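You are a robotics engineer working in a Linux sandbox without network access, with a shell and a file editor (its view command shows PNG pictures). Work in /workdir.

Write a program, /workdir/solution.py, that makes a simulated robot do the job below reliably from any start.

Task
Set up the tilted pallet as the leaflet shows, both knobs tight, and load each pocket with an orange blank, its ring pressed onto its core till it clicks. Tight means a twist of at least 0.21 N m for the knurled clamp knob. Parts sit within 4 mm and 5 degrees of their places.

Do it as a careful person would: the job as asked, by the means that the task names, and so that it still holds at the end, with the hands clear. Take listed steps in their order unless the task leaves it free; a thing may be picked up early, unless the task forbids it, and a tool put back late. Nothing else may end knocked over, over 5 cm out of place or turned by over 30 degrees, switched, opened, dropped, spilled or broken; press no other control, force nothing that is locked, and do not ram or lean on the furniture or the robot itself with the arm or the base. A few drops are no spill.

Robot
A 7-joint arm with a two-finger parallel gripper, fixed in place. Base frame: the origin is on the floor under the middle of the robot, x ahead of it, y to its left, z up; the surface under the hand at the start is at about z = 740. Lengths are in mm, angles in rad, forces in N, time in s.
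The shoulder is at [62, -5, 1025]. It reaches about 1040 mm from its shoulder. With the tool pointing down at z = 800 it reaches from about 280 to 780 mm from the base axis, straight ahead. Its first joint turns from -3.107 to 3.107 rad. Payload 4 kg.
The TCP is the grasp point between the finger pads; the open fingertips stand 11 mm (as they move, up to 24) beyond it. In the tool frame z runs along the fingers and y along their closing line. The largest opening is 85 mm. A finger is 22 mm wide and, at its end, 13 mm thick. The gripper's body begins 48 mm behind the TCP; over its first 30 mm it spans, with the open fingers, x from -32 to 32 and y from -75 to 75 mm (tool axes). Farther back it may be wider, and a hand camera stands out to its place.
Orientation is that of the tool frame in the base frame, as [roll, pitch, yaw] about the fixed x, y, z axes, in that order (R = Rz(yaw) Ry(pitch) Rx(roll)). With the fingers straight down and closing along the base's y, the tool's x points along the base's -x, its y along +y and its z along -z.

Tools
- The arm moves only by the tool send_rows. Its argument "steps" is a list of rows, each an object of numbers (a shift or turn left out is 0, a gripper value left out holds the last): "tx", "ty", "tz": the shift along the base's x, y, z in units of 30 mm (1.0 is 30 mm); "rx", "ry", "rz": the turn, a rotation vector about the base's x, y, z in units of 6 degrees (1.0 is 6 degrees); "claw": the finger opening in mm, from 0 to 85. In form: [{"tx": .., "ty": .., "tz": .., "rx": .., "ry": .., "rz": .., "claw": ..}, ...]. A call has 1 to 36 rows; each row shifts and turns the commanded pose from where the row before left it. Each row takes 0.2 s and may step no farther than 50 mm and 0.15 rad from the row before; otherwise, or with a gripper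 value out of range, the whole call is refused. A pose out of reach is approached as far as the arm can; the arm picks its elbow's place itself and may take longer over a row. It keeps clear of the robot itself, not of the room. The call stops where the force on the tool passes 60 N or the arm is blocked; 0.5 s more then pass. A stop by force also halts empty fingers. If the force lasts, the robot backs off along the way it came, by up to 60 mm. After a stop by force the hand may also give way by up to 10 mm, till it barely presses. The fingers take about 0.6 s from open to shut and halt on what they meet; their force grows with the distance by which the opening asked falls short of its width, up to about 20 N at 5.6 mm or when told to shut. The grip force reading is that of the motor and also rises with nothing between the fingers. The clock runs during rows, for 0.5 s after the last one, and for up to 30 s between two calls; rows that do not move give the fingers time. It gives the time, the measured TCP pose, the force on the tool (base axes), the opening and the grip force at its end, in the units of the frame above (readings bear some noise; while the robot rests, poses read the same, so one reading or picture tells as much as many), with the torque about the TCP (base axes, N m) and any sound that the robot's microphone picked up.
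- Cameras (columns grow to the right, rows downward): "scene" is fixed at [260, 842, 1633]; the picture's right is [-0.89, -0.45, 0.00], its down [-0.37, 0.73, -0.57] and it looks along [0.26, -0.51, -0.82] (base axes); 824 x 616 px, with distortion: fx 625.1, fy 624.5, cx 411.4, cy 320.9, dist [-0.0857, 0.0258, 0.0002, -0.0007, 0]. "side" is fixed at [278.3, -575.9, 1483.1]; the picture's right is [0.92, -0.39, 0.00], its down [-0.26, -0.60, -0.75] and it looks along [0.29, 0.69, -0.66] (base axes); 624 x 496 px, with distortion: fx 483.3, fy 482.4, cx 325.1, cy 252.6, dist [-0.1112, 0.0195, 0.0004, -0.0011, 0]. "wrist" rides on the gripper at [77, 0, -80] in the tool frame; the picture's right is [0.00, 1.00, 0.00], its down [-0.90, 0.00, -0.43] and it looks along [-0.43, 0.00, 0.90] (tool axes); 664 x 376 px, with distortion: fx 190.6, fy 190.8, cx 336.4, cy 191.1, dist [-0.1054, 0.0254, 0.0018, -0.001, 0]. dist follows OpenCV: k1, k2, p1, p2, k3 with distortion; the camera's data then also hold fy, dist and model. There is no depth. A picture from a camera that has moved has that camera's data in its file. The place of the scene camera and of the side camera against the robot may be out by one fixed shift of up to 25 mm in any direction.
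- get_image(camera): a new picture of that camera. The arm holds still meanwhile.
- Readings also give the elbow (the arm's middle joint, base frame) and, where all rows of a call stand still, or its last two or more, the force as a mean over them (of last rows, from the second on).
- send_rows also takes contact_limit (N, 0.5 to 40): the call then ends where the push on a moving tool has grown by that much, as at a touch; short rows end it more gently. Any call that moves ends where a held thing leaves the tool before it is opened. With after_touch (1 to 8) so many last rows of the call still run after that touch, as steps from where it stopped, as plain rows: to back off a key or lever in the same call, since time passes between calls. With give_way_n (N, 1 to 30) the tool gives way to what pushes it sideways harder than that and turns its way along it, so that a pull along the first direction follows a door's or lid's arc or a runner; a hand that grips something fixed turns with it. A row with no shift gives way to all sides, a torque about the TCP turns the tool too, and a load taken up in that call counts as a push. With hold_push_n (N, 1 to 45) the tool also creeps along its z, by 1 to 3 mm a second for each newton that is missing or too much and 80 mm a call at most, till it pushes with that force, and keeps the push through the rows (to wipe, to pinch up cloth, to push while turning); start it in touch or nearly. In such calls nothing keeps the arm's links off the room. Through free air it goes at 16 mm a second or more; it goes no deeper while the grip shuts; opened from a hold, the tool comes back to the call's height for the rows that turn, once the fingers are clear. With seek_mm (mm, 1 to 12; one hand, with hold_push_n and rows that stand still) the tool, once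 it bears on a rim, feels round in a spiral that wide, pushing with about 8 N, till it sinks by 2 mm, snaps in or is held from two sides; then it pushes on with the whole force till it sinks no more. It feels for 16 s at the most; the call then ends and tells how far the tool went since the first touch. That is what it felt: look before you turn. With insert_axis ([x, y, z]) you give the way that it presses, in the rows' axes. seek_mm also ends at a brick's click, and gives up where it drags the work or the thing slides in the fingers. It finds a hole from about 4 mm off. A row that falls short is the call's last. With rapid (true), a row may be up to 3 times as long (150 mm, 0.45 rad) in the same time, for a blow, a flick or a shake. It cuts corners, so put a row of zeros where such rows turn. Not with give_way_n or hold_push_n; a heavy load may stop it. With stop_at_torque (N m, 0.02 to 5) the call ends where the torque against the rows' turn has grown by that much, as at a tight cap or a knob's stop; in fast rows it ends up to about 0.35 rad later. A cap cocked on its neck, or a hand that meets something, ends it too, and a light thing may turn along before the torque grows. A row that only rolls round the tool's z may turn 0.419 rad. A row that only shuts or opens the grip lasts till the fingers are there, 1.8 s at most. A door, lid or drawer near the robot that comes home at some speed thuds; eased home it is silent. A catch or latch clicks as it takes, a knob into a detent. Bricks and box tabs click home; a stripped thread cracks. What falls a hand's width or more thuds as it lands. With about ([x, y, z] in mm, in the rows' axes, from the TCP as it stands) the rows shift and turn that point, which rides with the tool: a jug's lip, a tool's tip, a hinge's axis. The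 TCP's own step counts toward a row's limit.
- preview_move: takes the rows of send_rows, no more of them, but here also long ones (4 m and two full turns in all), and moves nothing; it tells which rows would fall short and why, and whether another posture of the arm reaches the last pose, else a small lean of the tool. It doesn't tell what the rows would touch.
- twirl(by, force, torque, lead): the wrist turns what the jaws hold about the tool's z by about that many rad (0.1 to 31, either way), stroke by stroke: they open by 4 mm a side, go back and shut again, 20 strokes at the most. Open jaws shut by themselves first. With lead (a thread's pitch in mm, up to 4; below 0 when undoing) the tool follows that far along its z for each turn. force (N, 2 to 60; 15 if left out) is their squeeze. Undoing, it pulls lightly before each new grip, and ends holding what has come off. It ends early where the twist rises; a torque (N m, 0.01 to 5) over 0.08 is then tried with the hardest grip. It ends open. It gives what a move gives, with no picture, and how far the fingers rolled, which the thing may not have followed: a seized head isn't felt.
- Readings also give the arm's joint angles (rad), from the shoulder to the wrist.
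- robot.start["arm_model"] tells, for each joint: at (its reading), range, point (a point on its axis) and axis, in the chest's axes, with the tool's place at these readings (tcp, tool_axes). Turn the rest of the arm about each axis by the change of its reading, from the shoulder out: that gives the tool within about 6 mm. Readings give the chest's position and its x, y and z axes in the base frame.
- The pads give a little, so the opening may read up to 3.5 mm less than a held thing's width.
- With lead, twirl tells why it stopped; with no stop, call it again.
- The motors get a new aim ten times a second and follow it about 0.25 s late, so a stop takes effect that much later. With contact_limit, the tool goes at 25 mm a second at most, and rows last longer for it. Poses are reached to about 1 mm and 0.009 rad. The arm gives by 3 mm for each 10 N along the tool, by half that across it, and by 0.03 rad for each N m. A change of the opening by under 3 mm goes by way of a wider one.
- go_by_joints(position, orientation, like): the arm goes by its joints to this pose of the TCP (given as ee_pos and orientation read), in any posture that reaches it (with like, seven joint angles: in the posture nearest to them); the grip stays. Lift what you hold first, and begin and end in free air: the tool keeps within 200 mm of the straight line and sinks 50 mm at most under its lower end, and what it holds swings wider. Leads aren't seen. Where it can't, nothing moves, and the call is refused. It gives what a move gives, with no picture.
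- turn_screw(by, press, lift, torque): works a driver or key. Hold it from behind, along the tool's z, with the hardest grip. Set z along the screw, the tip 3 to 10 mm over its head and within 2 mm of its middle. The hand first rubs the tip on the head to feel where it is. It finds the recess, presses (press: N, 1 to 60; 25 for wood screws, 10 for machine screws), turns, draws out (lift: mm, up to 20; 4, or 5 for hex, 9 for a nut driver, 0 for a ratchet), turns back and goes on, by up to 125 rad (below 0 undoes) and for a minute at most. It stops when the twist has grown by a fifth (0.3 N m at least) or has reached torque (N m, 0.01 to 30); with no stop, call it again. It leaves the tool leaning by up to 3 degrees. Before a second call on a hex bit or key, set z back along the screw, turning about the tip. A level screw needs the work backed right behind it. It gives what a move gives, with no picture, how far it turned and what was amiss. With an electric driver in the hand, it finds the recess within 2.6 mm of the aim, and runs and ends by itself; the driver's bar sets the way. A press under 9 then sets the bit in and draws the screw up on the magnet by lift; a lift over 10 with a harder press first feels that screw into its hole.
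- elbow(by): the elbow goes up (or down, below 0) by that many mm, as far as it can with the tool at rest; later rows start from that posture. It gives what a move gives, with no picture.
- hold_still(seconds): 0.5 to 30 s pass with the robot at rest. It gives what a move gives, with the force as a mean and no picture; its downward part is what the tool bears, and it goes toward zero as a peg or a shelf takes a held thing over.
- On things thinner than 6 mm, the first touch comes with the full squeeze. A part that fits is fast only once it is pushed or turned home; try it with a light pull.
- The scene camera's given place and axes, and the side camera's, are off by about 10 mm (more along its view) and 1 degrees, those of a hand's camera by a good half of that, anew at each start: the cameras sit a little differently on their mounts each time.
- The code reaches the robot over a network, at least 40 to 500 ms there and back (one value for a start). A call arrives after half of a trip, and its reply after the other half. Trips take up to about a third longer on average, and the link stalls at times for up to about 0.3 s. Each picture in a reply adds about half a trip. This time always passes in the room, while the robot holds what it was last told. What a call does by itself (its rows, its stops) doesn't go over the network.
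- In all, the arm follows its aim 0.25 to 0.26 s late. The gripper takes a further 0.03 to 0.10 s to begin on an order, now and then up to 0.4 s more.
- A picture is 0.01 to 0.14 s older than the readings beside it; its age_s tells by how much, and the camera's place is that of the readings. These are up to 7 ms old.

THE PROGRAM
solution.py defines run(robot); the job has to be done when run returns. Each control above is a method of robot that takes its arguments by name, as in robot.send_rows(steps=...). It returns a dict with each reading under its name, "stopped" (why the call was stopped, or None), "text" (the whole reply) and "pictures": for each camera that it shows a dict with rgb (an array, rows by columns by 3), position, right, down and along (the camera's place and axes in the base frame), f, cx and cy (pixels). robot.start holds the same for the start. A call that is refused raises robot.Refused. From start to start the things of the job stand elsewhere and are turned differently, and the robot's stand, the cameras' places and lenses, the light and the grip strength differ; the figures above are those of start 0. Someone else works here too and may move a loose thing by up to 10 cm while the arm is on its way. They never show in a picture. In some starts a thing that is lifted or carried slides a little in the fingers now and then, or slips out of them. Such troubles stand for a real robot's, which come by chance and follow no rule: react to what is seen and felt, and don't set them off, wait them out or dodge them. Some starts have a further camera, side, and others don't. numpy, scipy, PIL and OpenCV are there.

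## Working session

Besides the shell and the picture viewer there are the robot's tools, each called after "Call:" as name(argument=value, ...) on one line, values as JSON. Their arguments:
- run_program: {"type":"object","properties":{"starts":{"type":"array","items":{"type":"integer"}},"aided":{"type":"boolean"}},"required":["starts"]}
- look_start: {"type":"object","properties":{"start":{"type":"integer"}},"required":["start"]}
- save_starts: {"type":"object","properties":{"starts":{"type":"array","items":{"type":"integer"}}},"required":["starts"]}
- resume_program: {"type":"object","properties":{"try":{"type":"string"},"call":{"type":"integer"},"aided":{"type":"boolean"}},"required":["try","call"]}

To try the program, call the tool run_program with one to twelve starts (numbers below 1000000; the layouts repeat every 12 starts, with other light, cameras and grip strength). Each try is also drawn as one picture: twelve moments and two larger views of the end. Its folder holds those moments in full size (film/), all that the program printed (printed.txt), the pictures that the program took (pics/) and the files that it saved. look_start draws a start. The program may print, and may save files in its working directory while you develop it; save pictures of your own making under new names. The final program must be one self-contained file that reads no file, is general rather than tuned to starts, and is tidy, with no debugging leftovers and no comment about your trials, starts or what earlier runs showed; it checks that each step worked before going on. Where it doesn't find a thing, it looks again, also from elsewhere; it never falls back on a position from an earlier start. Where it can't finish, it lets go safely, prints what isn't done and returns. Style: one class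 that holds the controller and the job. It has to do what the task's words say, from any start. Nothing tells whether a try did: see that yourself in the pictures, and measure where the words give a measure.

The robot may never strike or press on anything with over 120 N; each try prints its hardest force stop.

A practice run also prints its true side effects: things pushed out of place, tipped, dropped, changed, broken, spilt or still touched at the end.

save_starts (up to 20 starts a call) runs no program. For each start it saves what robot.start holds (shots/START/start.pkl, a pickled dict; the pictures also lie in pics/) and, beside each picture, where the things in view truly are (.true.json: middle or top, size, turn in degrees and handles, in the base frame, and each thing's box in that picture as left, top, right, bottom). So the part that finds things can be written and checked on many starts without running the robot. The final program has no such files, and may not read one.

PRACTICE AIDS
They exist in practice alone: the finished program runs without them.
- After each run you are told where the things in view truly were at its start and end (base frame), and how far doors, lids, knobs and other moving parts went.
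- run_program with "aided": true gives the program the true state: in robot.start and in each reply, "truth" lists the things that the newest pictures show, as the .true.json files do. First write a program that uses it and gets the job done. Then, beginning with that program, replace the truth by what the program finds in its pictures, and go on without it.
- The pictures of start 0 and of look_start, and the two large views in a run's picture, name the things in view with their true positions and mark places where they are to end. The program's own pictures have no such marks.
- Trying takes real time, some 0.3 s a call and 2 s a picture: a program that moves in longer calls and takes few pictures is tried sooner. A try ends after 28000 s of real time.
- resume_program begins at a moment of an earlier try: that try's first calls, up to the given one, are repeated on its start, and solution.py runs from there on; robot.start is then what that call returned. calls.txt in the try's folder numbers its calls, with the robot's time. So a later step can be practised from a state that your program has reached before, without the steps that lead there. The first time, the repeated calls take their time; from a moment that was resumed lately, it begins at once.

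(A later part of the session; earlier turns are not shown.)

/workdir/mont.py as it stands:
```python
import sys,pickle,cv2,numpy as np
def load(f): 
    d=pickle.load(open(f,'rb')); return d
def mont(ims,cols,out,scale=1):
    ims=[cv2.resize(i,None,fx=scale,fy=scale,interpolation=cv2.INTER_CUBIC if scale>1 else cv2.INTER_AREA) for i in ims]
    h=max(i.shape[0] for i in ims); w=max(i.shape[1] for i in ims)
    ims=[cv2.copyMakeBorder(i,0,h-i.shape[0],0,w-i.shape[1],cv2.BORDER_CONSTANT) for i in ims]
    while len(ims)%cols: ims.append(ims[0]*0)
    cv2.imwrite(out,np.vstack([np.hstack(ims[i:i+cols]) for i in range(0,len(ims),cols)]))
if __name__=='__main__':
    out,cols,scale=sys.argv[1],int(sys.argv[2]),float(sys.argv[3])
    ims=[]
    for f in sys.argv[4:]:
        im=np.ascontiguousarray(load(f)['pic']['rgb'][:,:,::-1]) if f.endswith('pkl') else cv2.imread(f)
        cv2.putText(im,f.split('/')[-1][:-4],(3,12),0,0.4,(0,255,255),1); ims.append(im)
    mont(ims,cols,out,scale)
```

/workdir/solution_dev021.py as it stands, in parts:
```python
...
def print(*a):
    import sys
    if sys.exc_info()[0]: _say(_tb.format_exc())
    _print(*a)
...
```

Call:
run_program(starts=[3000,3001,3002,3003,3004,3005,3006,3007,3008,3009,3010,3011])

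```text
start 3000: the program ran to its end; ended at 859 s after 263 calls; force stops 0; side effects: none; picture: runs/022_start3000/film.png
truly, at the start (base frame, mm): pocket plate middle [625.0, 566.0, 754.0], turned -75.0 degrees; brass spacer middle [503.0, 152.0, 748.0], turned 5.0 degrees; brass spacer middle [674.0, -17.0, 748.0], turned 161.0 degrees; orange cored blank middle [500.0, 218.0, 766.0], turned 179.0 degrees; orange cored blank middle [769.0, -60.0, 766.0], turned 77.0 degrees; orange cored blank middle [473.0, -151.0, 766.0], turned 56.0 degrees; orange cored blank middle [510.0, 37.0, 766.0], turned -170.0 degrees; orange cored blank middle [798.0, 150.0, 766.0], turned -177.0 degrees; knurled clamp knob middle [490.0, 344.0, 750.0], turned 133.0 degrees; knurled clamp knob middle [463.0, 290.0, 750.0], turned 7.0 degrees; orange blank ring middle [745.0, -148.0, 756.0], turned -125.0 degrees; orange blank ring middle [587.0, -47.0, 756.0], turned -71.0 degrees; orange blank ring middle [724.0, -283.0, 756.0], turned 33.0 degrees; orange blank ring middle [617.0, -213.0, 756.0], turned 158.0 degrees; orange blank ring middle [470.0, -241.0, 756.0], turned 7.0 degrees
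truly, at the end (base frame, mm): pocket plate middle [641.0, 200.0, 811.0], turned -90.0 degrees; brass spacer middle [679.0, 78.0, 799.0], turned -71.0 degrees; brass spacer middle [679.0, 322.0, 799.0], turned -168.0 degrees; orange cored blank middle [672.0, 250.0, 816.0], turned -155.0 degrees; orange cored blank middle [610.0, 200.0, 797.0], turned 92.0 degrees; orange cored blank middle [609.0, 300.0, 796.0], turned 85.0 degrees; orange cored blank middle [673.0, 151.0, 817.0], turned -122.0 degrees; orange cored blank middle [611.0, 101.0, 797.0], turned -161.0 degrees; knurled clamp knob middle [673.0, 322.0, 820.0], turned 78.0 degrees; knurled clamp knob middle [673.0, 78.0, 820.0], turned -98.0 degrees; orange blank ring middle [602.0, 200.0, 822.0], turned -94.0 degrees; orange blank ring middle [666.0, 151.0, 842.0], turned -42.0 degrees; orange blank ring middle [603.0, 101.0, 822.0], turned 79.0 degrees; orange blank ring middle [601.0, 300.0, 822.0], turned -171.0 degrees; orange blank ring middle [664.0, 250.0, 842.0], turned 98.0 degrees
The pallet is set up and loaded.

start 3001: the program ran to its end; ended at 984 s after 332 calls; force stops 0; side effects: none; picture: runs/022_start3001/film.png
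truly, at the start (base frame, mm): pocket plate middle [101.0, 613.0, 754.0], turned -123.0 degrees; brass spacer middle [124.0, 368.0, 748.0], turned -42.0 degrees; brass spacer middle [265.0, 335.0, 748.0], turned 15.0 degrees; orange cored blank middle [558.0, -50.0, 766.0], turned 100.0 degrees; orange cored blank middle [534.0, 226.0, 766.0], turned 9.0 degrees; orange cored blank middle [634.0, -7.0, 766.0], turned 43.0 degrees; orange cored blank middle [767.0, 3.0, 766.0], turned -110.0 degrees; orange cored blank middle [808.0, 188.0, 766.0], turned -55.0 degrees; knurled clamp knob middle [281.0, 236.0, 750.0], turned 103.0 degrees; knurled clamp knob middle [552.0, 393.0, 750.0], turned -116.0 degrees; orange blank ring middle [568.0, 84.0, 756.0], turned -62.0 degrees; orange blank ring middle [758.0, 322.0, 756.0], turned -155.0 degrees; orange blank ring middle [699.0, 218.0, 756.0], turned -179.0 degrees; orange blank ring middle [733.0, 122.0, 756.0], turned 165.0 degrees; orange blank ring middle [388.0, 125.0, 756.0], turned 41.0 degrees
truly, at the end (base frame, mm): pocket plate middle [382.0, 383.0, 811.0], turned -45.0 degrees; brass spacer middle [496.0, 323.0, 799.0], turned -85.0 degrees; brass spacer middle [322.0, 496.0, 799.0], turned 14.0 degrees; orange cored blank middle [290.0, 432.0, 797.0], turned 155.0 degrees; orange cored blank middle [441.0, 370.0, 817.0], turned 70.0 degrees; orange cored blank middle [370.0, 441.0, 816.0], turned 145.0 degrees; orange cored blank middle [360.0, 362.0, 797.0], turned -65.0 degrees; orange cored blank middle [432.0, 290.0, 797.0], turned 35.0 degrees; knurled clamp knob middle [318.0, 491.0, 820.0], turned 91.0 degrees; knurled clamp knob middle [491.0, 319.0, 820.0], turned -162.0 degrees; orange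 blank ring middle [284.0, 426.0, 822.0], turned -33.0 degrees; orange blank ring middle [427.0, 284.0, 822.0], turned -94.0 degrees; orange blank ring middle [364.0, 435.0, 842.0], turned 178.0 degrees; orange blank ring middle [436.0, 365.0, 842.0], turned -134.0 degrees; orange blank ring middle [354.0, 356.0, 822.0], turned 72.0 degrees; leaflet middle [574.0, 641.0, 873.0], turned -35.0 degrees
The pallet is set up and loaded.

start 3002: the program ran to its end; ended at 866 s after 261 calls; force stops 0; side effects: none; picture: runs/022_start3002/film.png
truly, at the start (base frame, mm): pocket plate middle [543.0, 538.0, 754.0], turned -5.0 degrees; brass spacer middle [358.0, 150.0, 748.0], turned 150.0 degrees; brass spacer middle [473.0, -31.0, 748.0], turned 54.0 degrees; orange cored blank middle [338.0, -135.0, 766.0], turned 100.0 degrees; orange cored blank middle [424.0, 81.0, 766.0], turned -50.0 degrees; orange cored blank middle [483.0, -274.0, 766.0], turned 89.0 degrees; orange cored blank middle [799.0, -46.0, 766.0], turned -100.0 degrees; orange cored blank middle [681.0, -95.0, 766.0], turned -50.0 degrees; knurled clamp knob middle [425.0, 360.0, 750.0], turned 45.0 degrees; knurled clamp knob middle [341.0, 236.0, 750.0], turned -59.0 degrees; orange blank ring middle [386.0, -252.0, 756.0], turned -22.0 degrees; orange blank ring middle [556.0, -74.0, 756.0], turned -108.0 degrees; orange blank ring middle [644.0, -191.0, 756.0], turned -178.0 degrees; orange blank ring middle [502.0, -177.0, 756.0], turned -169.0 degrees; orange blank ring middle [702.0, -274.0, 756.0], turned 23.0 degrees
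truly, at the end (base frame, mm): pocket plate middle [542.0, 199.0, 811.0], turned -90.0 degrees; brass spacer middle [579.0, 77.0, 799.0], turned 149.0 degrees; brass spacer middle [579.0, 321.0, 799.0], turned 85.0 degrees; orange cored blank middle [510.0, 300.0, 797.0], turned 144.0 degrees; orange cored blank middle [573.0, 249.0, 816.0], turned -5.0 degrees; orange cored blank middle [573.0, 149.0, 816.0], turned 162.0 degrees; orange cored blank middle [510.0, 99.0, 797.0], turned -143.0 degrees; orange cored blank middle [510.0, 199.0, 797.0], turned -22.0 degrees; knurled clamp knob middle [573.0, 78.0, 820.0], turned 22.0 degrees; knurled clamp knob middle [573.0, 322.0, 820.0], turned -102.0 degrees; orange blank ring middle [502.0, 199.0, 822.0], turned 55.0 degrees; orange blank ring middle [565.0, 149.0, 842.0], turned -64.0 degrees; orange blank ring middle [565.0, 249.0, 842.0], turned -102.0 degrees; orange blank ring middle [502.0, 300.0, 822.0], turned -138.0 degrees; orange blank ring middle [502.0, 99.0, 822.0], turned 69.0 degrees
The pallet is set up and loaded.

start 3003: the program ran to its end; ended at 906 s after 276 calls; force stops 0; side effects: none; picture: runs/022_start3003/film.png
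truly, at the start (base frame, mm): pocket plate middle [139.0, 651.0, 754.0], turned -97.0 degrees; brass spacer middle [229.0, 481.0, 748.0], turned 119.0 degrees; brass spacer middle [332.0, 558.0, 748.0], turned -69.0 degrees; orange cored blank middle [453.0, 111.0, 766.0], turned 77.0 degrees; orange cored blank middle [655.0, 275.0, 766.0], turned 133.0 degrees; orange cored blank middle [635.0, 50.0, 766.0], turned -154.0 degrees; orange cored blank middle [659.0, 154.0, 766.0], turned 8.0 degrees; orange cored blank middle [711.0, 359.0, 766.0], turned 167.0 degrees; knurled clamp knob middle [329.0, 308.0, 750.0], turned -140.0 degrees; knurled clamp knob middle [431.0, 252.0, 750.0], turned 26.0 degrees; orange blank ring middle [533.0, 30.0, 756.0], turned -157.0 degrees; orange blank ring middle [544.0, 170.0, 756.0], turned 87.0 degrees; orange blank ring middle [512.0, 528.0, 756.0], turned -76.0 degrees; orange blank ring middle [771.0, 62.0, 756.0], turned 2.0 degrees; orange blank ring middle [770.0, 235.0, 756.0], turned -161.0 degrees
truly, at the end (base frame, mm): pocket plate middle [453.0, 383.0, 811.0], turned -45.0 degrees; brass spacer middle [566.0, 323.0, 799.0], turned -144.0 degrees; orange cored blank middle [431.0, 360.0, 797.0], turned 86.0 degrees; orange cored blank middle [360.0, 431.0, 797.0], turned 176.0 degrees; orange cored blank middle [511.0, 370.0, 816.0], turned -63.0 degrees; orange cored blank middle [440.0, 440.0, 816.0], turned -8.0 degrees; orange cored blank middle [502.0, 290.0, 797.0], turned -148.0 degrees; knurled clamp knob middle [389.0, 491.0, 820.0], turned -146.0 degrees; knurled clamp knob middle [562.0, 319.0, 820.0], turned -9.0 degrees; orange blank ring middle [434.0, 435.0, 842.0], turned -142.0 degrees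; orange blank ring middle [505.0, 364.0, 842.0], turned 103.0 degrees; orange blank ring middle [354.0, 426.0, 822.0], turned -75.0 degrees; orange blank ring middle [425.0, 355.0, 822.0], turned 47.0 degrees; orange blank ring middle [496.0, 284.0, 822.0], turned -115.0 degrees
The pallet is set up and loaded.

start 3004: the program ran to its end; ended at 889 s after 257 calls; force stops 0; side effects: none; picture: runs/022_start3004/film.png
truly, at the start (base frame, mm): pocket plate middle [148.0, 733.0, 754.0], turned -21.0 degrees; brass spacer middle [480.0, 558.0, 748.0], turned -89.0 degrees; brass spacer middle [528.0, 543.0, 748.0], turned 107.0 degrees; orange cored blank middle [209.0, 464.0, 766.0], turned 139.0 degrees; orange cored blank middle [599.0, 224.0, 766.0], turned 10.0 degrees; orange cored blank middle [699.0, 187.0, 766.0], turned 142.0 degrees; orange cored blank middle [831.0, 310.0, 766.0], turned 2.0 degrees; orange cored blank middle [602.0, 446.0, 766.0], turned -159.0 degrees; knurled clamp knob middle [292.0, 326.0, 750.0], turned 108.0 degrees; knurled clamp knob middle [251.0, 399.0, 750.0], turned 65.0 degrees; orange blank ring middle [523.0, 55.0, 756.0], turned 71.0 degrees; orange blank ring middle [692.0, 346.0, 756.0], turned 147.0 degrees; orange blank ring middle [620.0, 98.0, 756.0], turned 11.0 degrees; orange blank ring middle [442.0, 152.0, 756.0], turned 105.0 degrees; orange blank ring middle [506.0, 260.0, 756.0], turned -148.0 degrees
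truly, at the end (base frame, mm): pocket plate middle [383.0, 454.0, 811.0], turned -45.0 degrees; brass spacer middle [496.0, 394.0, 799.0], turned -87.0 degrees; brass spacer middle [323.0, 566.0, 799.0], turned 137.0 degrees; orange cored blank middle [291.0, 502.0, 797.0], turned 140.0 degrees; orange cored blank middle [441.0, 441.0, 817.0], turned 86.0 degrees; orange cored blank middle [370.0, 512.0, 817.0], turned -129.0 degrees; orange cored blank middle [432.0, 361.0, 797.0], turned -28.0 degrees; orange cored blank middle [361.0, 431.0, 797.0], turned -143.0 degrees; knurled clamp knob middle [318.0, 562.0, 820.0], turned 89.0 degrees; knurled clamp knob middle [491.0, 390.0, 820.0], turned -2.0 degrees; orange blank ring middle [285.0, 496.0, 822.0], turned 116.0 degrees; orange blank ring middle [426.0, 355.0, 822.0], turned 161.0 degrees; orange blank ring middle [365.0, 506.0, 842.0], turned 10.0 degrees; orange blank ring middle [435.0, 435.0, 842.0], turned 163.0 degrees; orange blank ring middle [356.0, 426.0, 822.0], turned -71.0 degrees
The pallet is set up and loaded.

start 3005: the program ran to its end; ended at 981 s after 271 calls; force stops 0; side effects: none; picture: runs/022_start3005/film.png
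truly, at the start (base frame, mm): pocket plate middle [31.0, 681.0, 754.0], turned -147.0 degrees; brass spacer middle [117.0, 564.0, 748.0], turned -127.0 degrees; brass spacer middle [447.0, 593.0, 748.0], turned 49.0 degrees; orange cored blank middle [402.0, 142.0, 766.0], turned -112.0 degrees; orange cored blank middle [723.0, 93.0, 766.0], turned -87.0 degrees; orange cored blank middle [514.0, 110.0, 766.0], turned 65.0 degrees; orange cored blank middle [534.0, 259.0, 766.0], turned 93.0 degrees; orange cored blank middle [572.0, 435.0, 766.0], turned 177.0 degrees; knurled clamp knob middle [80.0, 422.0, 750.0], turned -160.0 degrees; knurled clamp knob middle [439.0, 522.0, 750.0], turned 28.0 degrees; orange blank ring middle [592.0, 53.0, 756.0], turned 125.0 degrees; orange blank ring middle [307.0, 258.0, 756.0], turned -45.0 degrees; orange blank ring middle [756.0, 338.0, 756.0], turned -103.0 degrees; orange blank ring middle [616.0, 154.0, 756.0], turned 159.0 degrees; orange blank ring middle [648.0, 273.0, 756.0], turned 30.0 degrees
truly, at the end (base frame, mm): pocket plate middle [312.0, 454.0, 811.0], turned -45.0 degrees; brass spacer middle [253.0, 567.0, 799.0], turned -158.0 degrees; brass spacer middle [425.0, 394.0, 799.0], turned 50.0 degrees; orange cored blank middle [360.0, 361.0, 797.0], turned -96.0 degrees; orange cored blank middle [290.0, 431.0, 797.0], turned -42.0 degrees; orange cored blank middle [300.0, 511.0, 817.0], turned 153.0 degrees; orange cored blank middle [370.0, 441.0, 817.0], turned 153.0 degrees; orange cored blank middle [220.0, 502.0, 797.0], turned -169.0 degrees; knurled clamp knob middle [248.0, 562.0, 820.0], turned 164.0 degrees; knurled clamp knob middle [420.0, 389.0, 820.0], turned -17.0 degrees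; orange blank ring middle [214.0, 497.0, 822.0], turned 169.0 degrees; orange blank ring middle [285.0, 426.0, 822.0], turned -17.0 degrees; orange blank ring middle [355.0, 355.0, 822.0], turned -28.0 degrees; orange blank ring middle [294.0, 506.0, 842.0], turned -111.0 degrees; orange blank ring middle [365.0, 435.0, 842.0], turned 76.0 degrees
The pallet is set up and loaded.

start 3006: the program ran to its end; ended at 870 s after 281 calls; force stops 0; side effects: none; picture: runs/022_start3006/film.png
truly, at the start (base frame, mm): pocket plate middle [598.0, 574.0, 754.0], turned 98.0 degrees; brass spacer middle [741.0, 332.0, 748.0], turned -176.0 degrees; brass spacer middle [400.0, -121.0, 748.0], turned -138.0 degrees; orange cored blank middle [374.0, 42.0, 766.0], turned -13.0 degrees; orange cored blank middle [562.0, -48.0, 766.0], turned -4.0 degrees; orange cored blank middle [383.0, -211.0, 766.0], turned 24.0 degrees; orange cored blank middle [665.0, 112.0, 766.0], turned -47.0 degrees; orange cored blank middle [656.0, -14.0, 766.0], turned -4.0 degrees; knurled clamp knob middle [448.0, 295.0, 750.0], turned 2.0 degrees; knurled clamp knob middle [426.0, 350.0, 750.0], turned 31.0 degrees; orange blank ring middle [378.0, -45.0, 756.0], turned -80.0 degrees; orange blank ring middle [459.0, -19.0, 756.0], turned -7.0 degrees; orange blank ring middle [845.0, -140.0, 756.0], turned -72.0 degrees; orange blank ring middle [535.0, -154.0, 756.0], turned -160.0 degrees; orange blank ring middle [627.0, -150.0, 756.0], turned -164.0 degrees
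truly, at the end (base frame, mm): pocket plate middle [541.0, 200.0, 811.0], turned -90.0 degrees; brass spacer middle [579.0, 78.0, 799.0], turned 139.0 degrees; brass spacer middle [579.0, 322.0, 799.0], turned -65.0 degrees; orange cored blank middle [510.0, 300.0, 797.0], turned -13.0 degrees; orange cored blank middle [573.0, 151.0, 816.0], turned 42.0 degrees; orange cored blank middle [573.0, 250.0, 816.0], turned 112.0 degrees; orange cored blank middle [511.0, 100.0, 797.0], turned -34.0 degrees; orange cored blank middle [510.0, 200.0, 797.0], turned 27.0 degrees; knurled clamp knob middle [573.0, 78.0, 820.0], turned 178.0 degrees; knurled clamp knob middle [573.0, 322.0, 820.0], turned 5.0 degrees; orange blank ring middle [502.0, 300.0, 822.0], turned -51.0 degrees; orange blank ring middle [502.0, 200.0, 822.0], turned -7.0 degrees; orange blank ring middle [503.0, 100.0, 822.0], turned 19.0 degrees; orange blank ring middle [565.0, 151.0, 842.0], turned -114.0 degrees; orange blank ring middle [565.0, 250.0, 842.0], turned -89.0 degrees; leaflet middle [868.0, 292.0, 873.0], turned -90.0 degrees
The pallet is set up and loaded.

start 3007: the program ran to its end; ended at 976 s after 281 calls; force stops 0; side effects: none; picture: runs/022_start3007/film.png
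truly, at the start (base frame, mm): pocket plate middle [189.0, 655.0, 754.0], turned -45.0 degrees; brass spacer middle [450.0, 337.0, 748.0], turned 175.0 degrees; brass spacer middle [248.0, 445.0, 748.0], turned -164.0 degrees; orange cored blank middle [450.0, 221.0, 766.0], turned 173.0 degrees; orange cored blank middle [810.0, 311.0, 766.0], turned 155.0 degrees; orange cored blank middle [753.0, 103.0, 766.0], turned 38.0 degrees; orange cored blank middle [738.0, 240.0, 766.0], turned 103.0 degrees; orange cored blank middle [691.0, -25.0, 766.0], turned 173.0 degrees; knurled clamp knob middle [273.0, 390.0, 750.0], turned 11.0 degrees; knurled clamp knob middle [626.0, 249.0, 750.0], turned -73.0 degrees; orange blank ring middle [648.0, 56.0, 756.0], turned -39.0 degrees; orange blank ring middle [535.0, 166.0, 756.0], turned -11.0 degrees; orange blank ring middle [617.0, 539.0, 756.0], turned 101.0 degrees; orange blank ring middle [880.0, 105.0, 756.0], turned 140.0 degrees; orange blank ring middle [754.0, 407.0, 756.0], turned -95.0 degrees
truly, at the end (base frame, mm): pocket plate middle [490.0, 418.0, 811.0], turned -45.0 degrees; brass spacer middle [602.0, 358.0, 799.0], turned 159.0 degrees; brass spacer middle [429.0, 531.0, 799.0], turned -175.0 degrees; orange cored blank middle [476.0, 477.0, 817.0], turned 144.0 degrees; orange cored blank middle [538.0, 327.0, 797.0], turned -144.0 degrees; orange cored blank middle [468.0, 396.0, 797.0], turned 69.0 degrees; orange cored blank middle [397.0, 467.0, 797.0], turned 146.0 degrees; orange cored blank middle [547.0, 406.0, 817.0], turned -96.0 degrees; knurled clamp knob middle [424.0, 527.0, 820.0], turned -35.0 degrees; knurled clamp knob middle [597.0, 354.0, 820.0], turned -68.0 degrees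; orange blank ring middle [542.0, 400.0, 842.0], turned 35.0 degrees; orange blank ring middle [471.0, 472.0, 842.0], turned -12.0 degrees; orange blank ring middle [391.0, 461.0, 822.0], turned 103.0 degrees; orange blank ring middle [532.0, 321.0, 823.0], turned -130.0 degrees; orange blank ring middle [462.0, 390.0, 822.0], turned -35.0 degrees
The pallet is set up and loaded.

start 3008: the program ran to its end; ended at 950 s after 279 calls; force stops 0; side effects: none; picture: runs/022_start3008/film.png
truly, at the start (base frame, mm): pocket plate middle [576.0, 240.0, 754.0], turned -92.0 degrees; brass spacer middle [349.0, 64.0, 748.0], turned 92.0 degrees; brass spacer middle [435.0, -163.0, 748.0], turned -144.0 degrees; orange cored blank middle [514.0, -419.0, 766.0], turned -86.0 degrees; orange cored blank middle [543.0, -335.0, 766.0], turned -113.0 degrees; orange cored blank middle [460.0, -526.0, 766.0], turned 6.0 degrees; orange cored blank middle [364.0, -566.0, 766.0], turned 116.0 degrees; orange cored blank middle [664.0, -307.0, 766.0], turned 13.0 degrees; knurled clamp knob middle [455.0, -347.0, 750.0], turned -81.0 degrees; knurled clamp knob middle [676.0, -180.0, 750.0], turned -165.0 degrees; orange blank ring middle [454.0, -655.0, 756.0], turned -85.0 degrees; orange blank ring middle [537.0, -528.0, 756.0], turned -5.0 degrees; orange blank ring middle [380.0, -379.0, 756.0], turned 69.0 degrees; orange blank ring middle [673.0, -617.0, 756.0], turned -77.0 degrees; orange blank ring middle [764.0, -435.0, 756.0], turned 67.0 degrees; leaflet middle [875.0, -151.0, 873.0], turned -86.0 degrees
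truly, at the end (base frame, mm): pocket plate middle [542.0, -100.0, 811.0], turned -90.0 degrees; brass spacer middle [579.0, 22.0, 799.0], turned 78.0 degrees; brass spacer middle [579.0, -223.0, 799.0], turned -174.0 degrees; orange cored blank middle [573.0, -150.0, 817.0], turned -100.0 degrees; orange cored blank middle [510.0, -100.0, 797.0], turned -98.0 degrees; orange cored blank middle [511.0, -200.0, 797.0], turned -10.0 degrees; orange cored blank middle [573.0, -50.0, 816.0], turned 129.0 degrees; orange cored blank middle [510.0, 0.0, 797.0], turned 44.0 degrees; knurled clamp knob middle [573.0, 22.0, 820.0], turned -90.0 degrees; knurled clamp knob middle [573.0, -222.0, 820.0], turned 145.0 degrees; orange blank ring middle [502.0, 0.0, 822.0], turned -85.0 degrees; orange blank ring middle [565.0, -150.0, 842.0], turned -21.0 degrees; orange blank ring middle [565.0, -50.0, 842.0], turned 86.0 degrees; orange blank ring middle [503.0, -200.0, 822.0], turned -2.0 degrees; orange blank ring middle [502.0, -100.0, 822.0], turned 141.0 degrees; leaflet middle [875.0, -151.0, 873.0], turned -86.0 degrees
The pallet is set up and loaded.

start 3009: the program ran to its end; ended at 878 s after 267 calls; force stops 0; side effects: none; picture: runs/022_start3009/film.png
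truly, at the start (base frame, mm): pocket plate middle [239.0, 643.0, 754.0], turned 27.0 degrees; brass spacer middle [364.0, 299.0, 748.0], turned -106.0 degrees; brass spacer middle [164.0, 439.0, 748.0], turned -62.0 degrees; orange cored blank middle [675.0, 279.0, 766.0], turned 179.0 degrees; orange cored blank middle [543.0, 33.0, 766.0], turned -162.0 degrees; orange cored blank middle [851.0, 342.0, 766.0], turned 5.0 degrees; orange cored blank middle [699.0, 129.0, 766.0], turned 53.0 degrees; orange cored blank middle [616.0, 423.0, 766.0], turned 65.0 degrees; knurled clamp knob middle [246.0, 411.0, 750.0], turned -127.0 degrees; knurled clamp knob middle [418.0, 221.0, 750.0], turned 48.0 degrees; orange blank ring middle [460.0, 112.0, 756.0], turned 174.0 degrees; orange blank ring middle [747.0, 230.0, 756.0], turned -41.0 degrees; orange blank ring middle [568.0, 506.0, 756.0], turned 81.0 degrees; orange blank ring middle [564.0, 162.0, 756.0], turned -152.0 degrees; orange blank ring middle [653.0, 54.0, 756.0], turned 2.0 degrees
truly, at the end (base frame, mm): pocket plate middle [454.0, 383.0, 811.0], turned -45.0 degrees; brass spacer middle [393.0, 496.0, 799.0], turned -90.0 degrees; brass spacer middle [566.0, 323.0, 799.0], turned -105.0 degrees; orange cored blank middle [362.0, 431.0, 797.0], turned -152.0 degrees; orange cored blank middle [512.0, 370.0, 817.0], turned -72.0 degrees; orange cored blank middle [504.0, 291.0, 797.0], turned 66.0 degrees; orange cored blank middle [442.0, 440.0, 817.0], turned 38.0 degrees; orange cored blank middle [432.0, 360.0, 797.0], turned 83.0 degrees; knurled clamp knob middle [562.0, 319.0, 820.0], turned 179.0 degrees; knurled clamp knob middle [389.0, 491.0, 820.0], turned 58.0 degrees; orange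 blank ring middle [437.0, 435.0, 842.0], turned 173.0 degrees; orange blank ring middle [498.0, 285.0, 823.0], turned -13.0 degrees; orange blank ring middle [426.0, 355.0, 822.0], turned 83.0 degrees; orange blank ring middle [356.0, 426.0, 822.0], turned -106.0 degrees; orange blank ring middle [506.0, 365.0, 842.0], turned 78.0 degrees
The pallet is set up and loaded.

start 3010: the program ran to its end; ended at 865 s after 282 calls; force stops 0; side effects: none; picture: runs/022_start3010/film.png
truly, at the start (base frame, mm): pocket plate middle [243.0, 742.0, 754.0], turned -58.0 degrees; brass spacer middle [230.0, 434.0, 748.0], turned 11.0 degrees; brass spacer middle [288.0, 332.0, 748.0], turned -15.0 degrees; orange cored blank middle [351.0, 302.0, 766.0], turned -67.0 degrees; orange cored blank middle [670.0, 75.0, 766.0], turned 20.0 degrees; orange cored blank middle [546.0, 67.0, 766.0], turned -100.0 degrees; orange cored blank middle [592.0, 153.0, 766.0], turned -163.0 degrees; orange cored blank middle [670.0, 326.0, 766.0], turned 67.0 degrees; knurled clamp knob middle [315.0, 224.0, 750.0], turned 164.0 degrees; knurled clamp knob middle [384.0, 195.0, 750.0], turned 53.0 degrees; orange blank ring middle [615.0, -26.0, 756.0], turned 42.0 degrees; orange blank ring middle [617.0, 423.0, 756.0], turned -67.0 degrees; orange blank ring middle [757.0, 258.0, 756.0], turned 46.0 degrees; orange blank ring middle [774.0, 42.0, 756.0], turned -118.0 degrees; orange blank ring middle [830.0, 122.0, 756.0], turned -179.0 degrees
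truly, at the end (base frame, mm): pocket plate middle [453.0, 382.0, 811.0], turned -45.0 degrees; brass spacer middle [567.0, 323.0, 799.0], turned -107.0 degrees; brass spacer middle [393.0, 496.0, 799.0], turned 45.0 degrees; orange cored blank middle [441.0, 441.0, 817.0], turned -112.0 degrees; orange cored blank middle [361.0, 431.0, 797.0], turned 81.0 degrees; orange cored blank middle [431.0, 361.0, 797.0], turned -68.0 degrees; orange cored blank middle [512.0, 369.0, 816.0], turned -86.0 degrees; orange cored blank middle [502.0, 289.0, 796.0], turned 84.0 degrees; knurled clamp knob middle [562.0, 319.0, 820.0], turned 124.0 degrees; knurled clamp knob middle [389.0, 491.0, 820.0], turned 61.0 degrees; orange blank ring middle [436.0, 436.0, 842.0], turned 57.0 degrees; orange blank ring middle [356.0, 425.0, 822.0], turned -67.0 degrees; orange blank ring middle [426.0, 355.0, 822.0], turned 30.0 degrees; orange blank ring middle [506.0, 364.0, 842.0], turned -43.0 degrees; orange blank ring middle [496.0, 283.0, 822.0], turned -103.0 degrees
The pallet is set up and loaded.

start 3011: the program ran to its end; ended at 853 s after 275 calls; force stops 0; side effects: none; picture: runs/022_start3011/film.png
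truly, at the start (base frame, mm): pocket plate middle [60.0, 769.0, 754.0], turned 155.0 degrees; brass spacer middle [161.0, 400.0, 748.0], turned 55.0 degrees; brass spacer middle [281.0, 323.0, 748.0], turned 162.0 degrees; orange cored blank middle [388.0, 184.0, 766.0], turned -40.0 degrees; orange cored blank middle [516.0, 68.0, 766.0], turned -144.0 degrees; orange cored blank middle [582.0, 289.0, 766.0], turned 4.0 degrees; orange cored blank middle [750.0, 174.0, 766.0], turned 73.0 degrees; orange cored blank middle [641.0, 472.0, 766.0], turned 134.0 degrees; knurled clamp knob middle [155.0, 521.0, 750.0], turned -24.0 degrees; knurled clamp knob middle [306.0, 381.0, 750.0], turned 104.0 degrees; orange blank ring middle [551.0, 145.0, 756.0], turned -58.0 degrees; orange blank ring middle [496.0, 228.0, 756.0], turned 14.0 degrees; orange blank ring middle [557.0, 400.0, 756.0], turned -40.0 degrees; orange blank ring middle [642.0, 221.0, 756.0], turned 163.0 degrees; orange blank ring middle [698.0, 382.0, 756.0], turned 71.0 degrees
truly, at the end (base frame, mm): pocket plate middle [347.0, 490.0, 811.0], turned -45.0 degrees; brass spacer middle [288.0, 602.0, 799.0], turned 56.0 degrees; brass spacer middle [460.0, 429.0, 799.0], turned 147.0 degrees; orange cored blank middle [335.0, 547.0, 817.0], turned 36.0 degrees; orange cored blank middle [254.0, 539.0, 797.0], turned -82.0 degrees; orange cored blank middle [405.0, 477.0, 817.0], turned 66.0 degrees; orange cored blank middle [325.0, 467.0, 797.0], turned 118.0 degrees; orange cored blank middle [396.0, 397.0, 797.0], turned 177.0 degrees; knurled clamp knob middle [456.0, 425.0, 820.0], turned -68.0 degrees; knurled clamp knob middle [283.0, 597.0, 820.0], turned 114.0 degrees; orange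 blank ring middle [329.0, 541.0, 842.0], turned 32.0 degrees; orange blank ring middle [399.0, 471.0, 842.0], turned 59.0 degrees; orange blank ring middle [320.0, 462.0, 822.0], turned 35.0 degrees; orange blank ring middle [249.0, 533.0, 822.0], turned -168.0 degrees; orange blank ring middle [391.0, 391.0, 822.0], turned 131.0 degrees; leaflet middle [497.0, 745.0, 873.0], turned -51.0 degrees
The pallet is set up and loaded.
```

```bash
cd /workdir && head -3 runs/022_start3001/calls.txt | cut -c1-220; grep -n -m3 -i "twirl" runs/022_start3001/calls.txt | cut -c1-260; for d in runs/022_start30*; do echo "$d left:$(grep -c 'left the tool' $d/calls.txt) thud:$(grep -ci thud $d/calls.txt) snap:$(grep -ci snap $d/calls.txt) torque:$(grep -c 'rose to the torque' $d/calls.txt) pics:$(ls $d/pics/*wrist.png | wc -l)"; done; python3 - <<'E'
import cv2,glob
from mont import mont
ims=[]
for d in sorted(glob.glob('runs/022_start30*')):
    im=cv2.imread(d+'/film.png')[400:600,960:1280].copy(); cv2.putText(im,d[-4:],(260,190),0,0.5,(0,255,255),1); ims.append(im)
mont(ims,4,'v/a.png',1.3)
E
cmp solution.py runs/022_start3000/solution.py && echo same
```

```text
1 1.1 s send_rows
2 10.0 s go_by_joints
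3 11.7 s send_rows
86:86 242.7 s twirl
88:88 315.1 s twirl
91:91 358.1 s twirl
runs/022_start3000 left:0 thud:0 snap:0 torque:0 pics:54
runs/022_start3001 left:0 thud:0 snap:0 torque:0 pics:63
runs/022_start3002 left:0 thud:0 snap:0 torque:0 pics:54
runs/022_start3003 left:0 thud:0 snap:0 torque:0 pics:56
runs/022_start3004 left:0 thud:0 snap:0 torque:0 pics:54
runs/022_start3005 left:0 thud:0 snap:0 torque:0 pics:54
runs/022_start3006 left:0 thud:0 snap:0 torque:0 pics:55
runs/022_start3007 left:0 thud:0 snap:0 torque:0 pics:56
runs/022_start3008 left:0 thud:0 snap:0 torque:0 pics:61
runs/022_start3009 left:0 thud:0 snap:0 torque:0 pics:54
runs/022_start3010 left:0 thud:0 snap:0 torque:0 pics:56
runs/022_start3011 left:0 thud:0 snap:0 torque:0 pics:56
same
```

View /workdir/v/a.png

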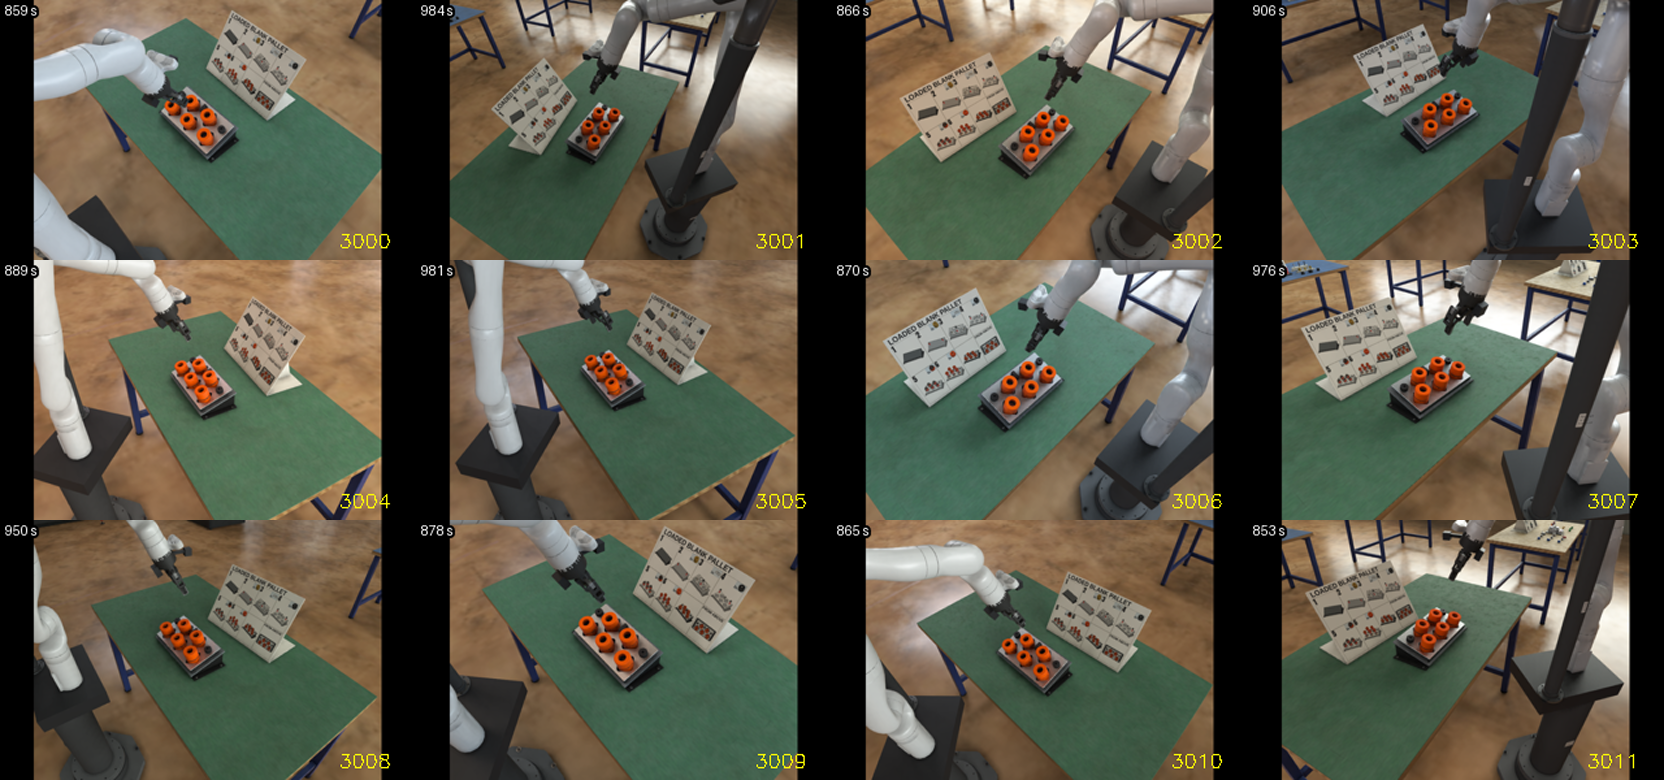

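```bash
cd /workdir && python3 - <<'E'
import glob,json,numpy as np
for d in sorted(glob.glob('runs/022_start30*')):
    fs=sorted(glob.glob(d+'/pics/*wrist.json'))[9:]
    z=[(int(f.split('/')[-1][:3]),json.load(open(f))['position'][2]) for f in fs]
    print(d[-4:],len(z),'high views:',[n for n,h in z if h>1080])
    if d[-4:] in('3001','3008'): print('   ',' '.join('%d:%d'%a for a in z))
E
```

```text
3000 45 high views: []
3001 54 high views: []
    27:910 37:968 49:959 52:911 64:967 71:960 74:915 82:951 89:960 91:912 98:968 120:940 122:911 130:967 149:937 151:946 156:980 169:988 171:943 176:984 187:986 189:946 197:946 199:946 205:971 211:973 213:955 219:977 225:980 227:967 232:980 238:981 240:913 246:989 254:989 275:928 277:952 279:920 281:928 283:912 294:989 301:991 303:914 309:989 320:993 322:913 327:975 337:978 339:913 348:973 353:976 355:929 364:978 371:982
3002 45 high views: []
3003 47 high views: []
3004 45 high views: []
3005 45 high views: []
3006 46 high views: []
3007 47 high views: []
3008 52 high views: [214, 217]
    27:912 35:967 47:958 50:911 58:965 65:955 68:915 80:974 87:980 89:912 97:968 113:934 115:912 123:965 141:934 143:946 149:985 157:985 159:947 166:980 172:981 175:944 180:971 189:973 191:946 199:971 205:972 207:946 214:1164 217:1164 219:934 221:959 223:926 225:933 227:945 236:971 242:971 244:912 251:989 256:991 258:922 264:987 269:991 272:928 278:974 283:978 285:934 292:981 298:985 300:933 308:981 316:986
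3009 45 high views: []
3010 47 high views: []
3011 47 high views: []
```

```bash
cd /workdir && python3 - <<'E'
import cv2
from mont import mont
def g(s,n):
    im=cv2.imread('runs/022_start%d/pics/%03d_wrist.png'%(s,n)); cv2.putText(im,'%d #%d'%(s,n),(5,22),0,0.8,(0,255,255),2); return im
mont([g(3001,n) for n in(189,197,199,205,213,219,227,232,254,275,277,279,281,283)]+[g(3008,n) for n in(207,214,217,219,227,236)],4,'v/a.png',0.62)
E
```

```text
(no output)
```

View /workdir/v/a.png

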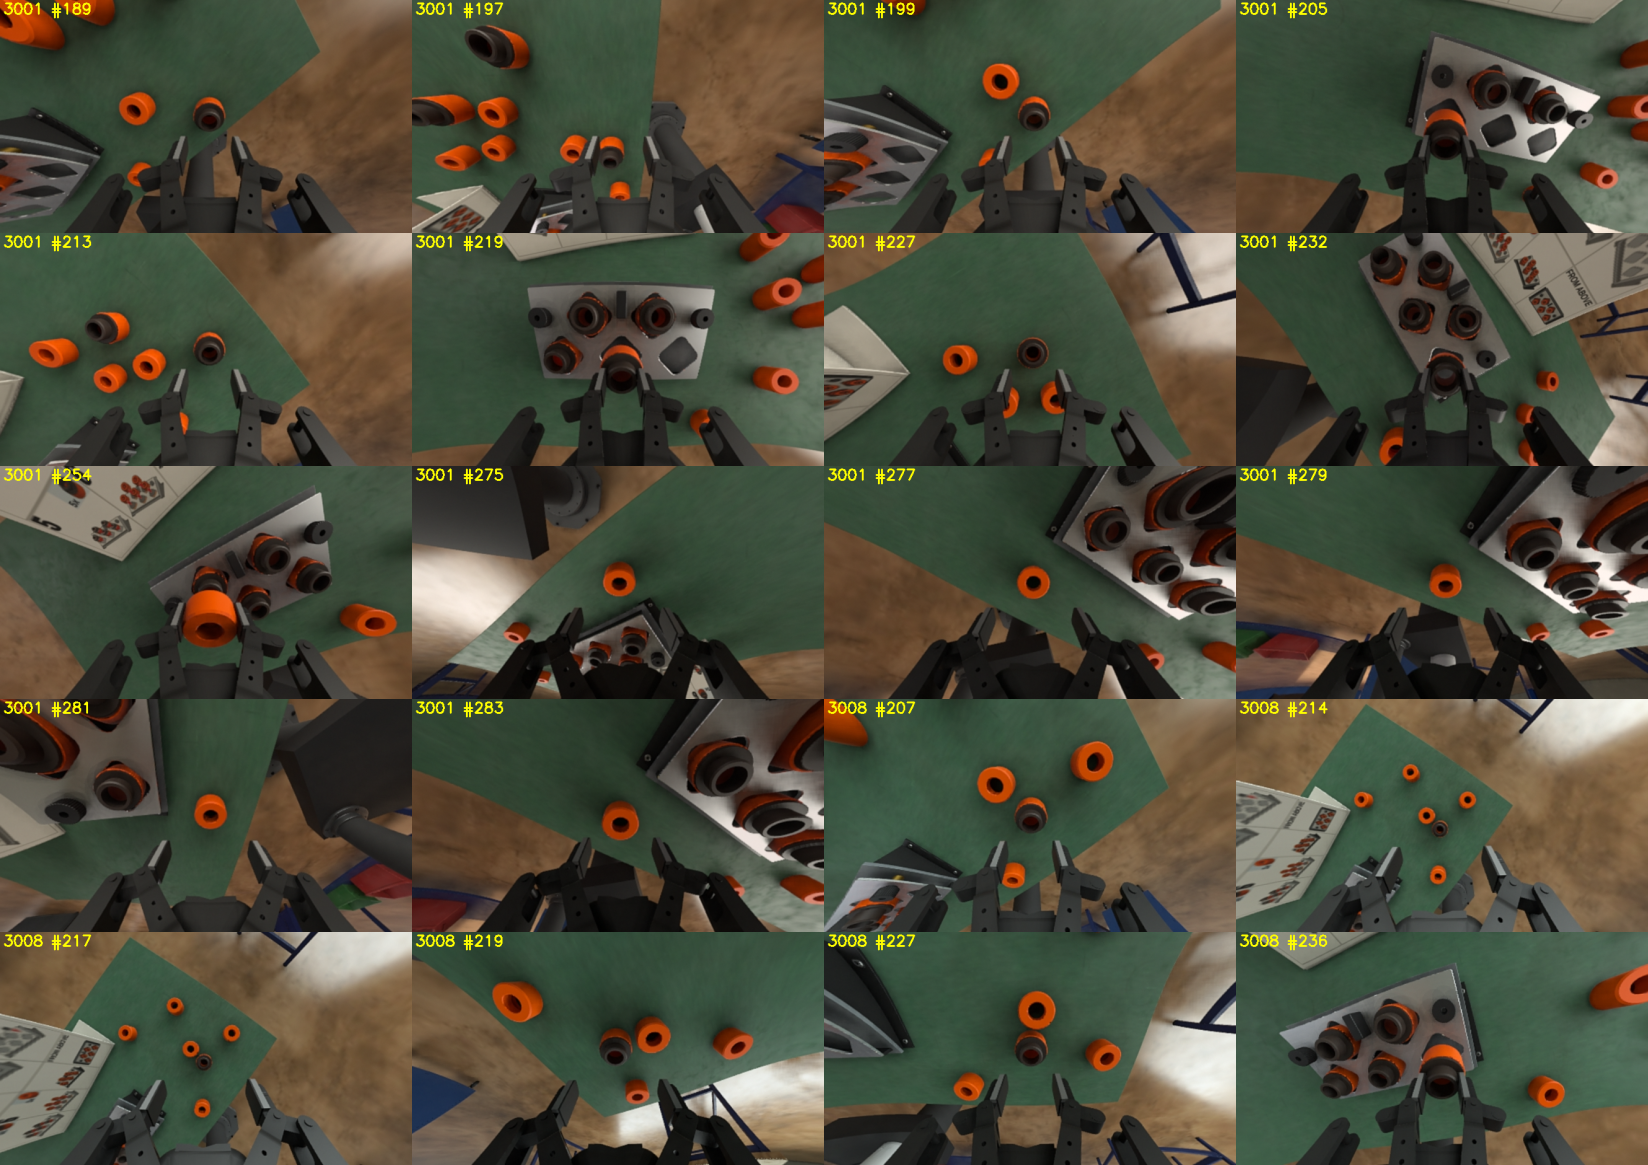

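```bash
cd /workdir && python3 - <<'E'
import cv2,glob,json,numpy as np
from mont import mont
def g(s,n,box,sc):
    im=cv2.imread('runs/022_start%s/pics/%03d_wrist.png'%(s,n))[box[1]:box[3],box[0]:box[2]]; im=cv2.resize(im,None,fx=sc,fy=sc,interpolation=cv2.INTER_CUBIC); cv2.putText(im,'%s #%d'%(s,n),(5,16),0,0.55,(0,255,255),2); return im
ims=[g(3001,n,(256,150,416,310),1.7) for n in(240,246,254,294,301)]
for s in(3003,3006,3007,3010,3011):
    fs=sorted(glob.glob(f'runs/022_start{s}/pics/*wrist.json'))[9:]
    P=[(int(f.split('/')[-1][:3]),np.array(json.load(open(f))['position'])) for f in fs]
    print(s,' '.join('%d:%d'%(n,p[2]) for n,p in P))
mont(ims,5,'v/a.png')
E
sed -n 240,276p runs/022_start3001/calls.txt | awk '{printf "%s:%s:%s ",$1,$2,substr($4,1,4)}'
```

```text
3003 27:913 33:968 46:959 48:911 56:966 64:957 67:915 74:975 81:981 83:911 91:967 108:964 110:911 116:968 134:933 136:947 143:983 153:985 155:947 163:947 173:984 183:985 185:946 193:970 198:972 200:946 202:946 210:971 217:972 219:963 224:981 229:980 232:913 238:991 247:994 249:913 256:990 266:993 268:913 273:972 279:973 282:922 288:978 294:977 296:930 303:982 312:981
3006 27:913 36:965 43:956 46:930 54:978 66:968 68:934 77:975 83:983 86:912 94:963 115:979 117:910 119:912 126:968 146:940 148:944 154:983 165:979 167:947 177:988 186:985 188:944 195:970 205:973 208:946 214:971 220:970 222:944 231:972 237:972 239:908 246:982 252:986 255:911 261:988 267:993 269:911 275:971 282:975 284:913 290:968 300:969 302:933 309:976 318:977
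3007 27:911 35:911 38:911 44:968 57:959 60:927 67:974 79:966 81:925 91:982 101:987 103:912 110:966 126:977 128:910 133:967 150:974 152:945 158:986 164:985 167:946 173:986 179:986 181:957 188:979 198:978 200:955 208:977 218:980 220:969 227:982 235:983 237:912 243:988 250:989 252:915 259:989 265:989 267:929 274:985 279:982 281:934 291:981 298:984 300:934 307:981 317:982
3010 27:912 34:912 37:912 46:969 58:959 61:911 68:967 79:957 82:932 89:982 96:989 99:912 105:968 124:979 126:910 131:967 154:936 156:945 162:985 173:985 175:946 182:985 188:986 191:945 197:972 206:972 208:946 217:973 222:973 224:956 229:977 236:978 238:913 248:989 259:995 261:922 266:996 271:999 273:921 280:977 286:981 288:928 298:977 305:981 308:933 314:981 319:985
3011 26:914 34:966 41:957 44:911 54:969 60:960 63:930 71:970 80:984 83:912 89:966 108:949 110:913 120:969 139:971 141:946 147:981 153:983 156:944 163:986 168:988 170:946 179:947 181:946 187:972 197:973 199:955 204:977 214:979 217:962 222:978 229:978 231:913 237:981 243:983 245:913 250:990 260:990 263:913 269:972 276:977 278:913 285:972 295:973 297:929 303:978 308:979
240:816.5:get_ 241:818.7:send 242:818.9:get_ 243:823.5:send 244:823.7:get_ 245:838.5:send 246:838.7:get_ 247:842.4:send 248:843.3:send 249:844.1:send 250:845.0:send 251:845.8:send 252:846.7:send 253:848.2:send 254:849.7:send 255:854.0:send 256:854.1:get_ 257:855.7:send 258:856.6:send 259:857.5:send 260:860.7:send 261:862.2:send 262:863.6:send 263:863.8:get_ 264:868.9:send 265:869.0:get_ 266:872.9:send 267:873.8:send 268:875.3:send 269:876.8:send 270:882.7:send 271:882.9:get_ 272:884.4:send 273:885.3:send 274:886.2:send 275:887.0:send 276:887.9:send 
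```

View /workdir/v/a.png

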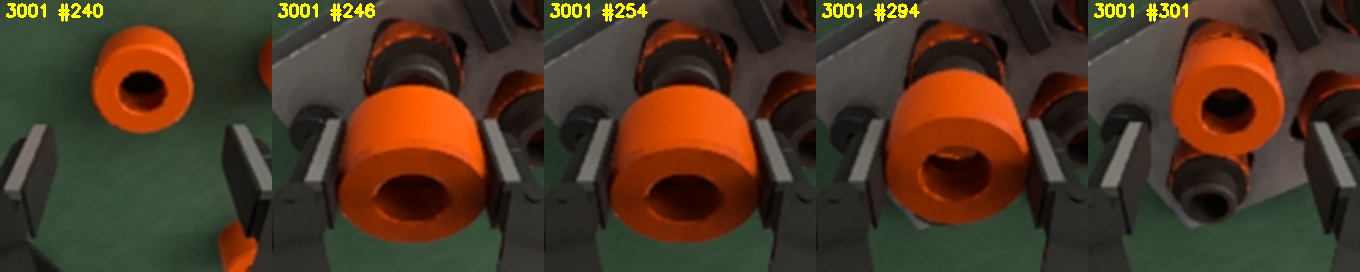

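```bash
cd /workdir && python3 - <<'E'
import cv2
from mont import mont
def g(s,n):
    im=cv2.imread('runs/022_start%d/pics/%03d_wrist.png'%(s,n))[40:320,140:540].copy(); cv2.putText(im,'%d #%d'%(s,n),(5,22),0,0.7,(0,255,255),2); return im
mont([g(*a) for a in((3003,155),(3003,163),(3003,200),(3003,202),(3006,117),(3006,119),(3007,27),(3007,35),(3007,38),(3010,27),(3010,34),(3010,37),(3011,170),(3011,179),(3011,181))],6,'v/a.png',0.68)
E
```

```text
(no output)
```

View /workdir/v/a.png

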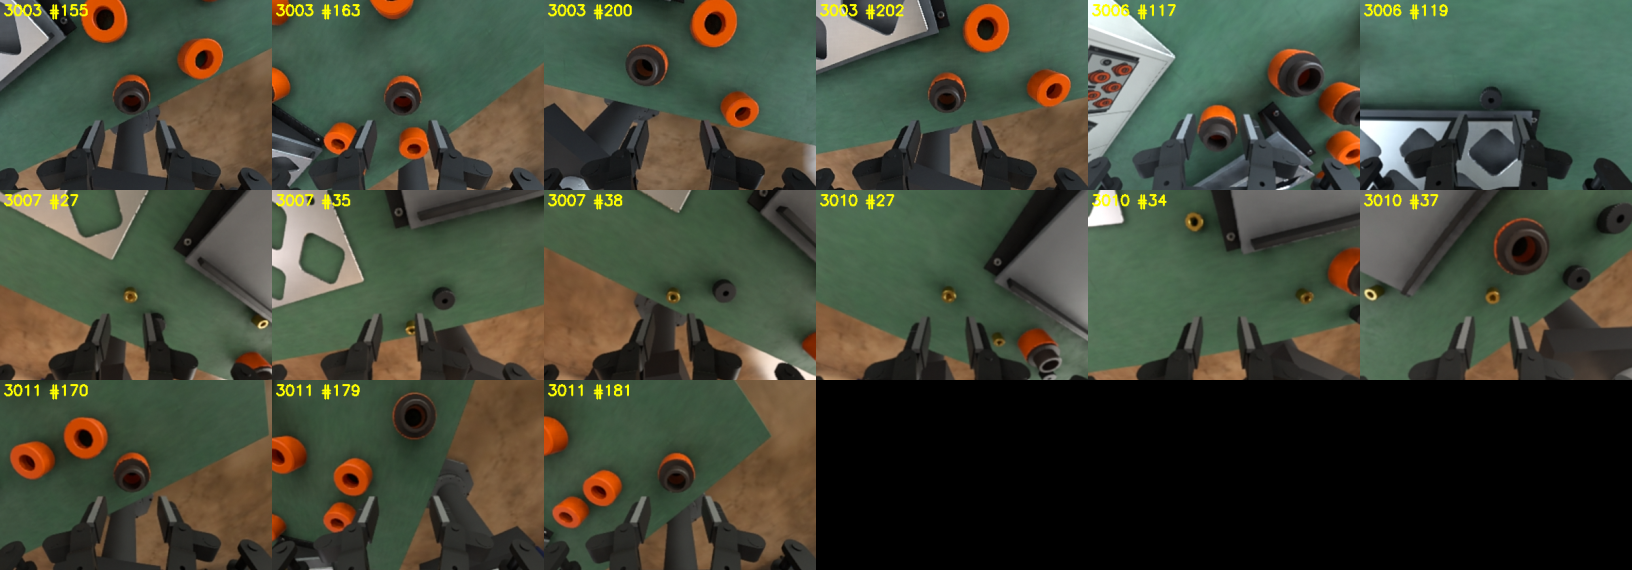

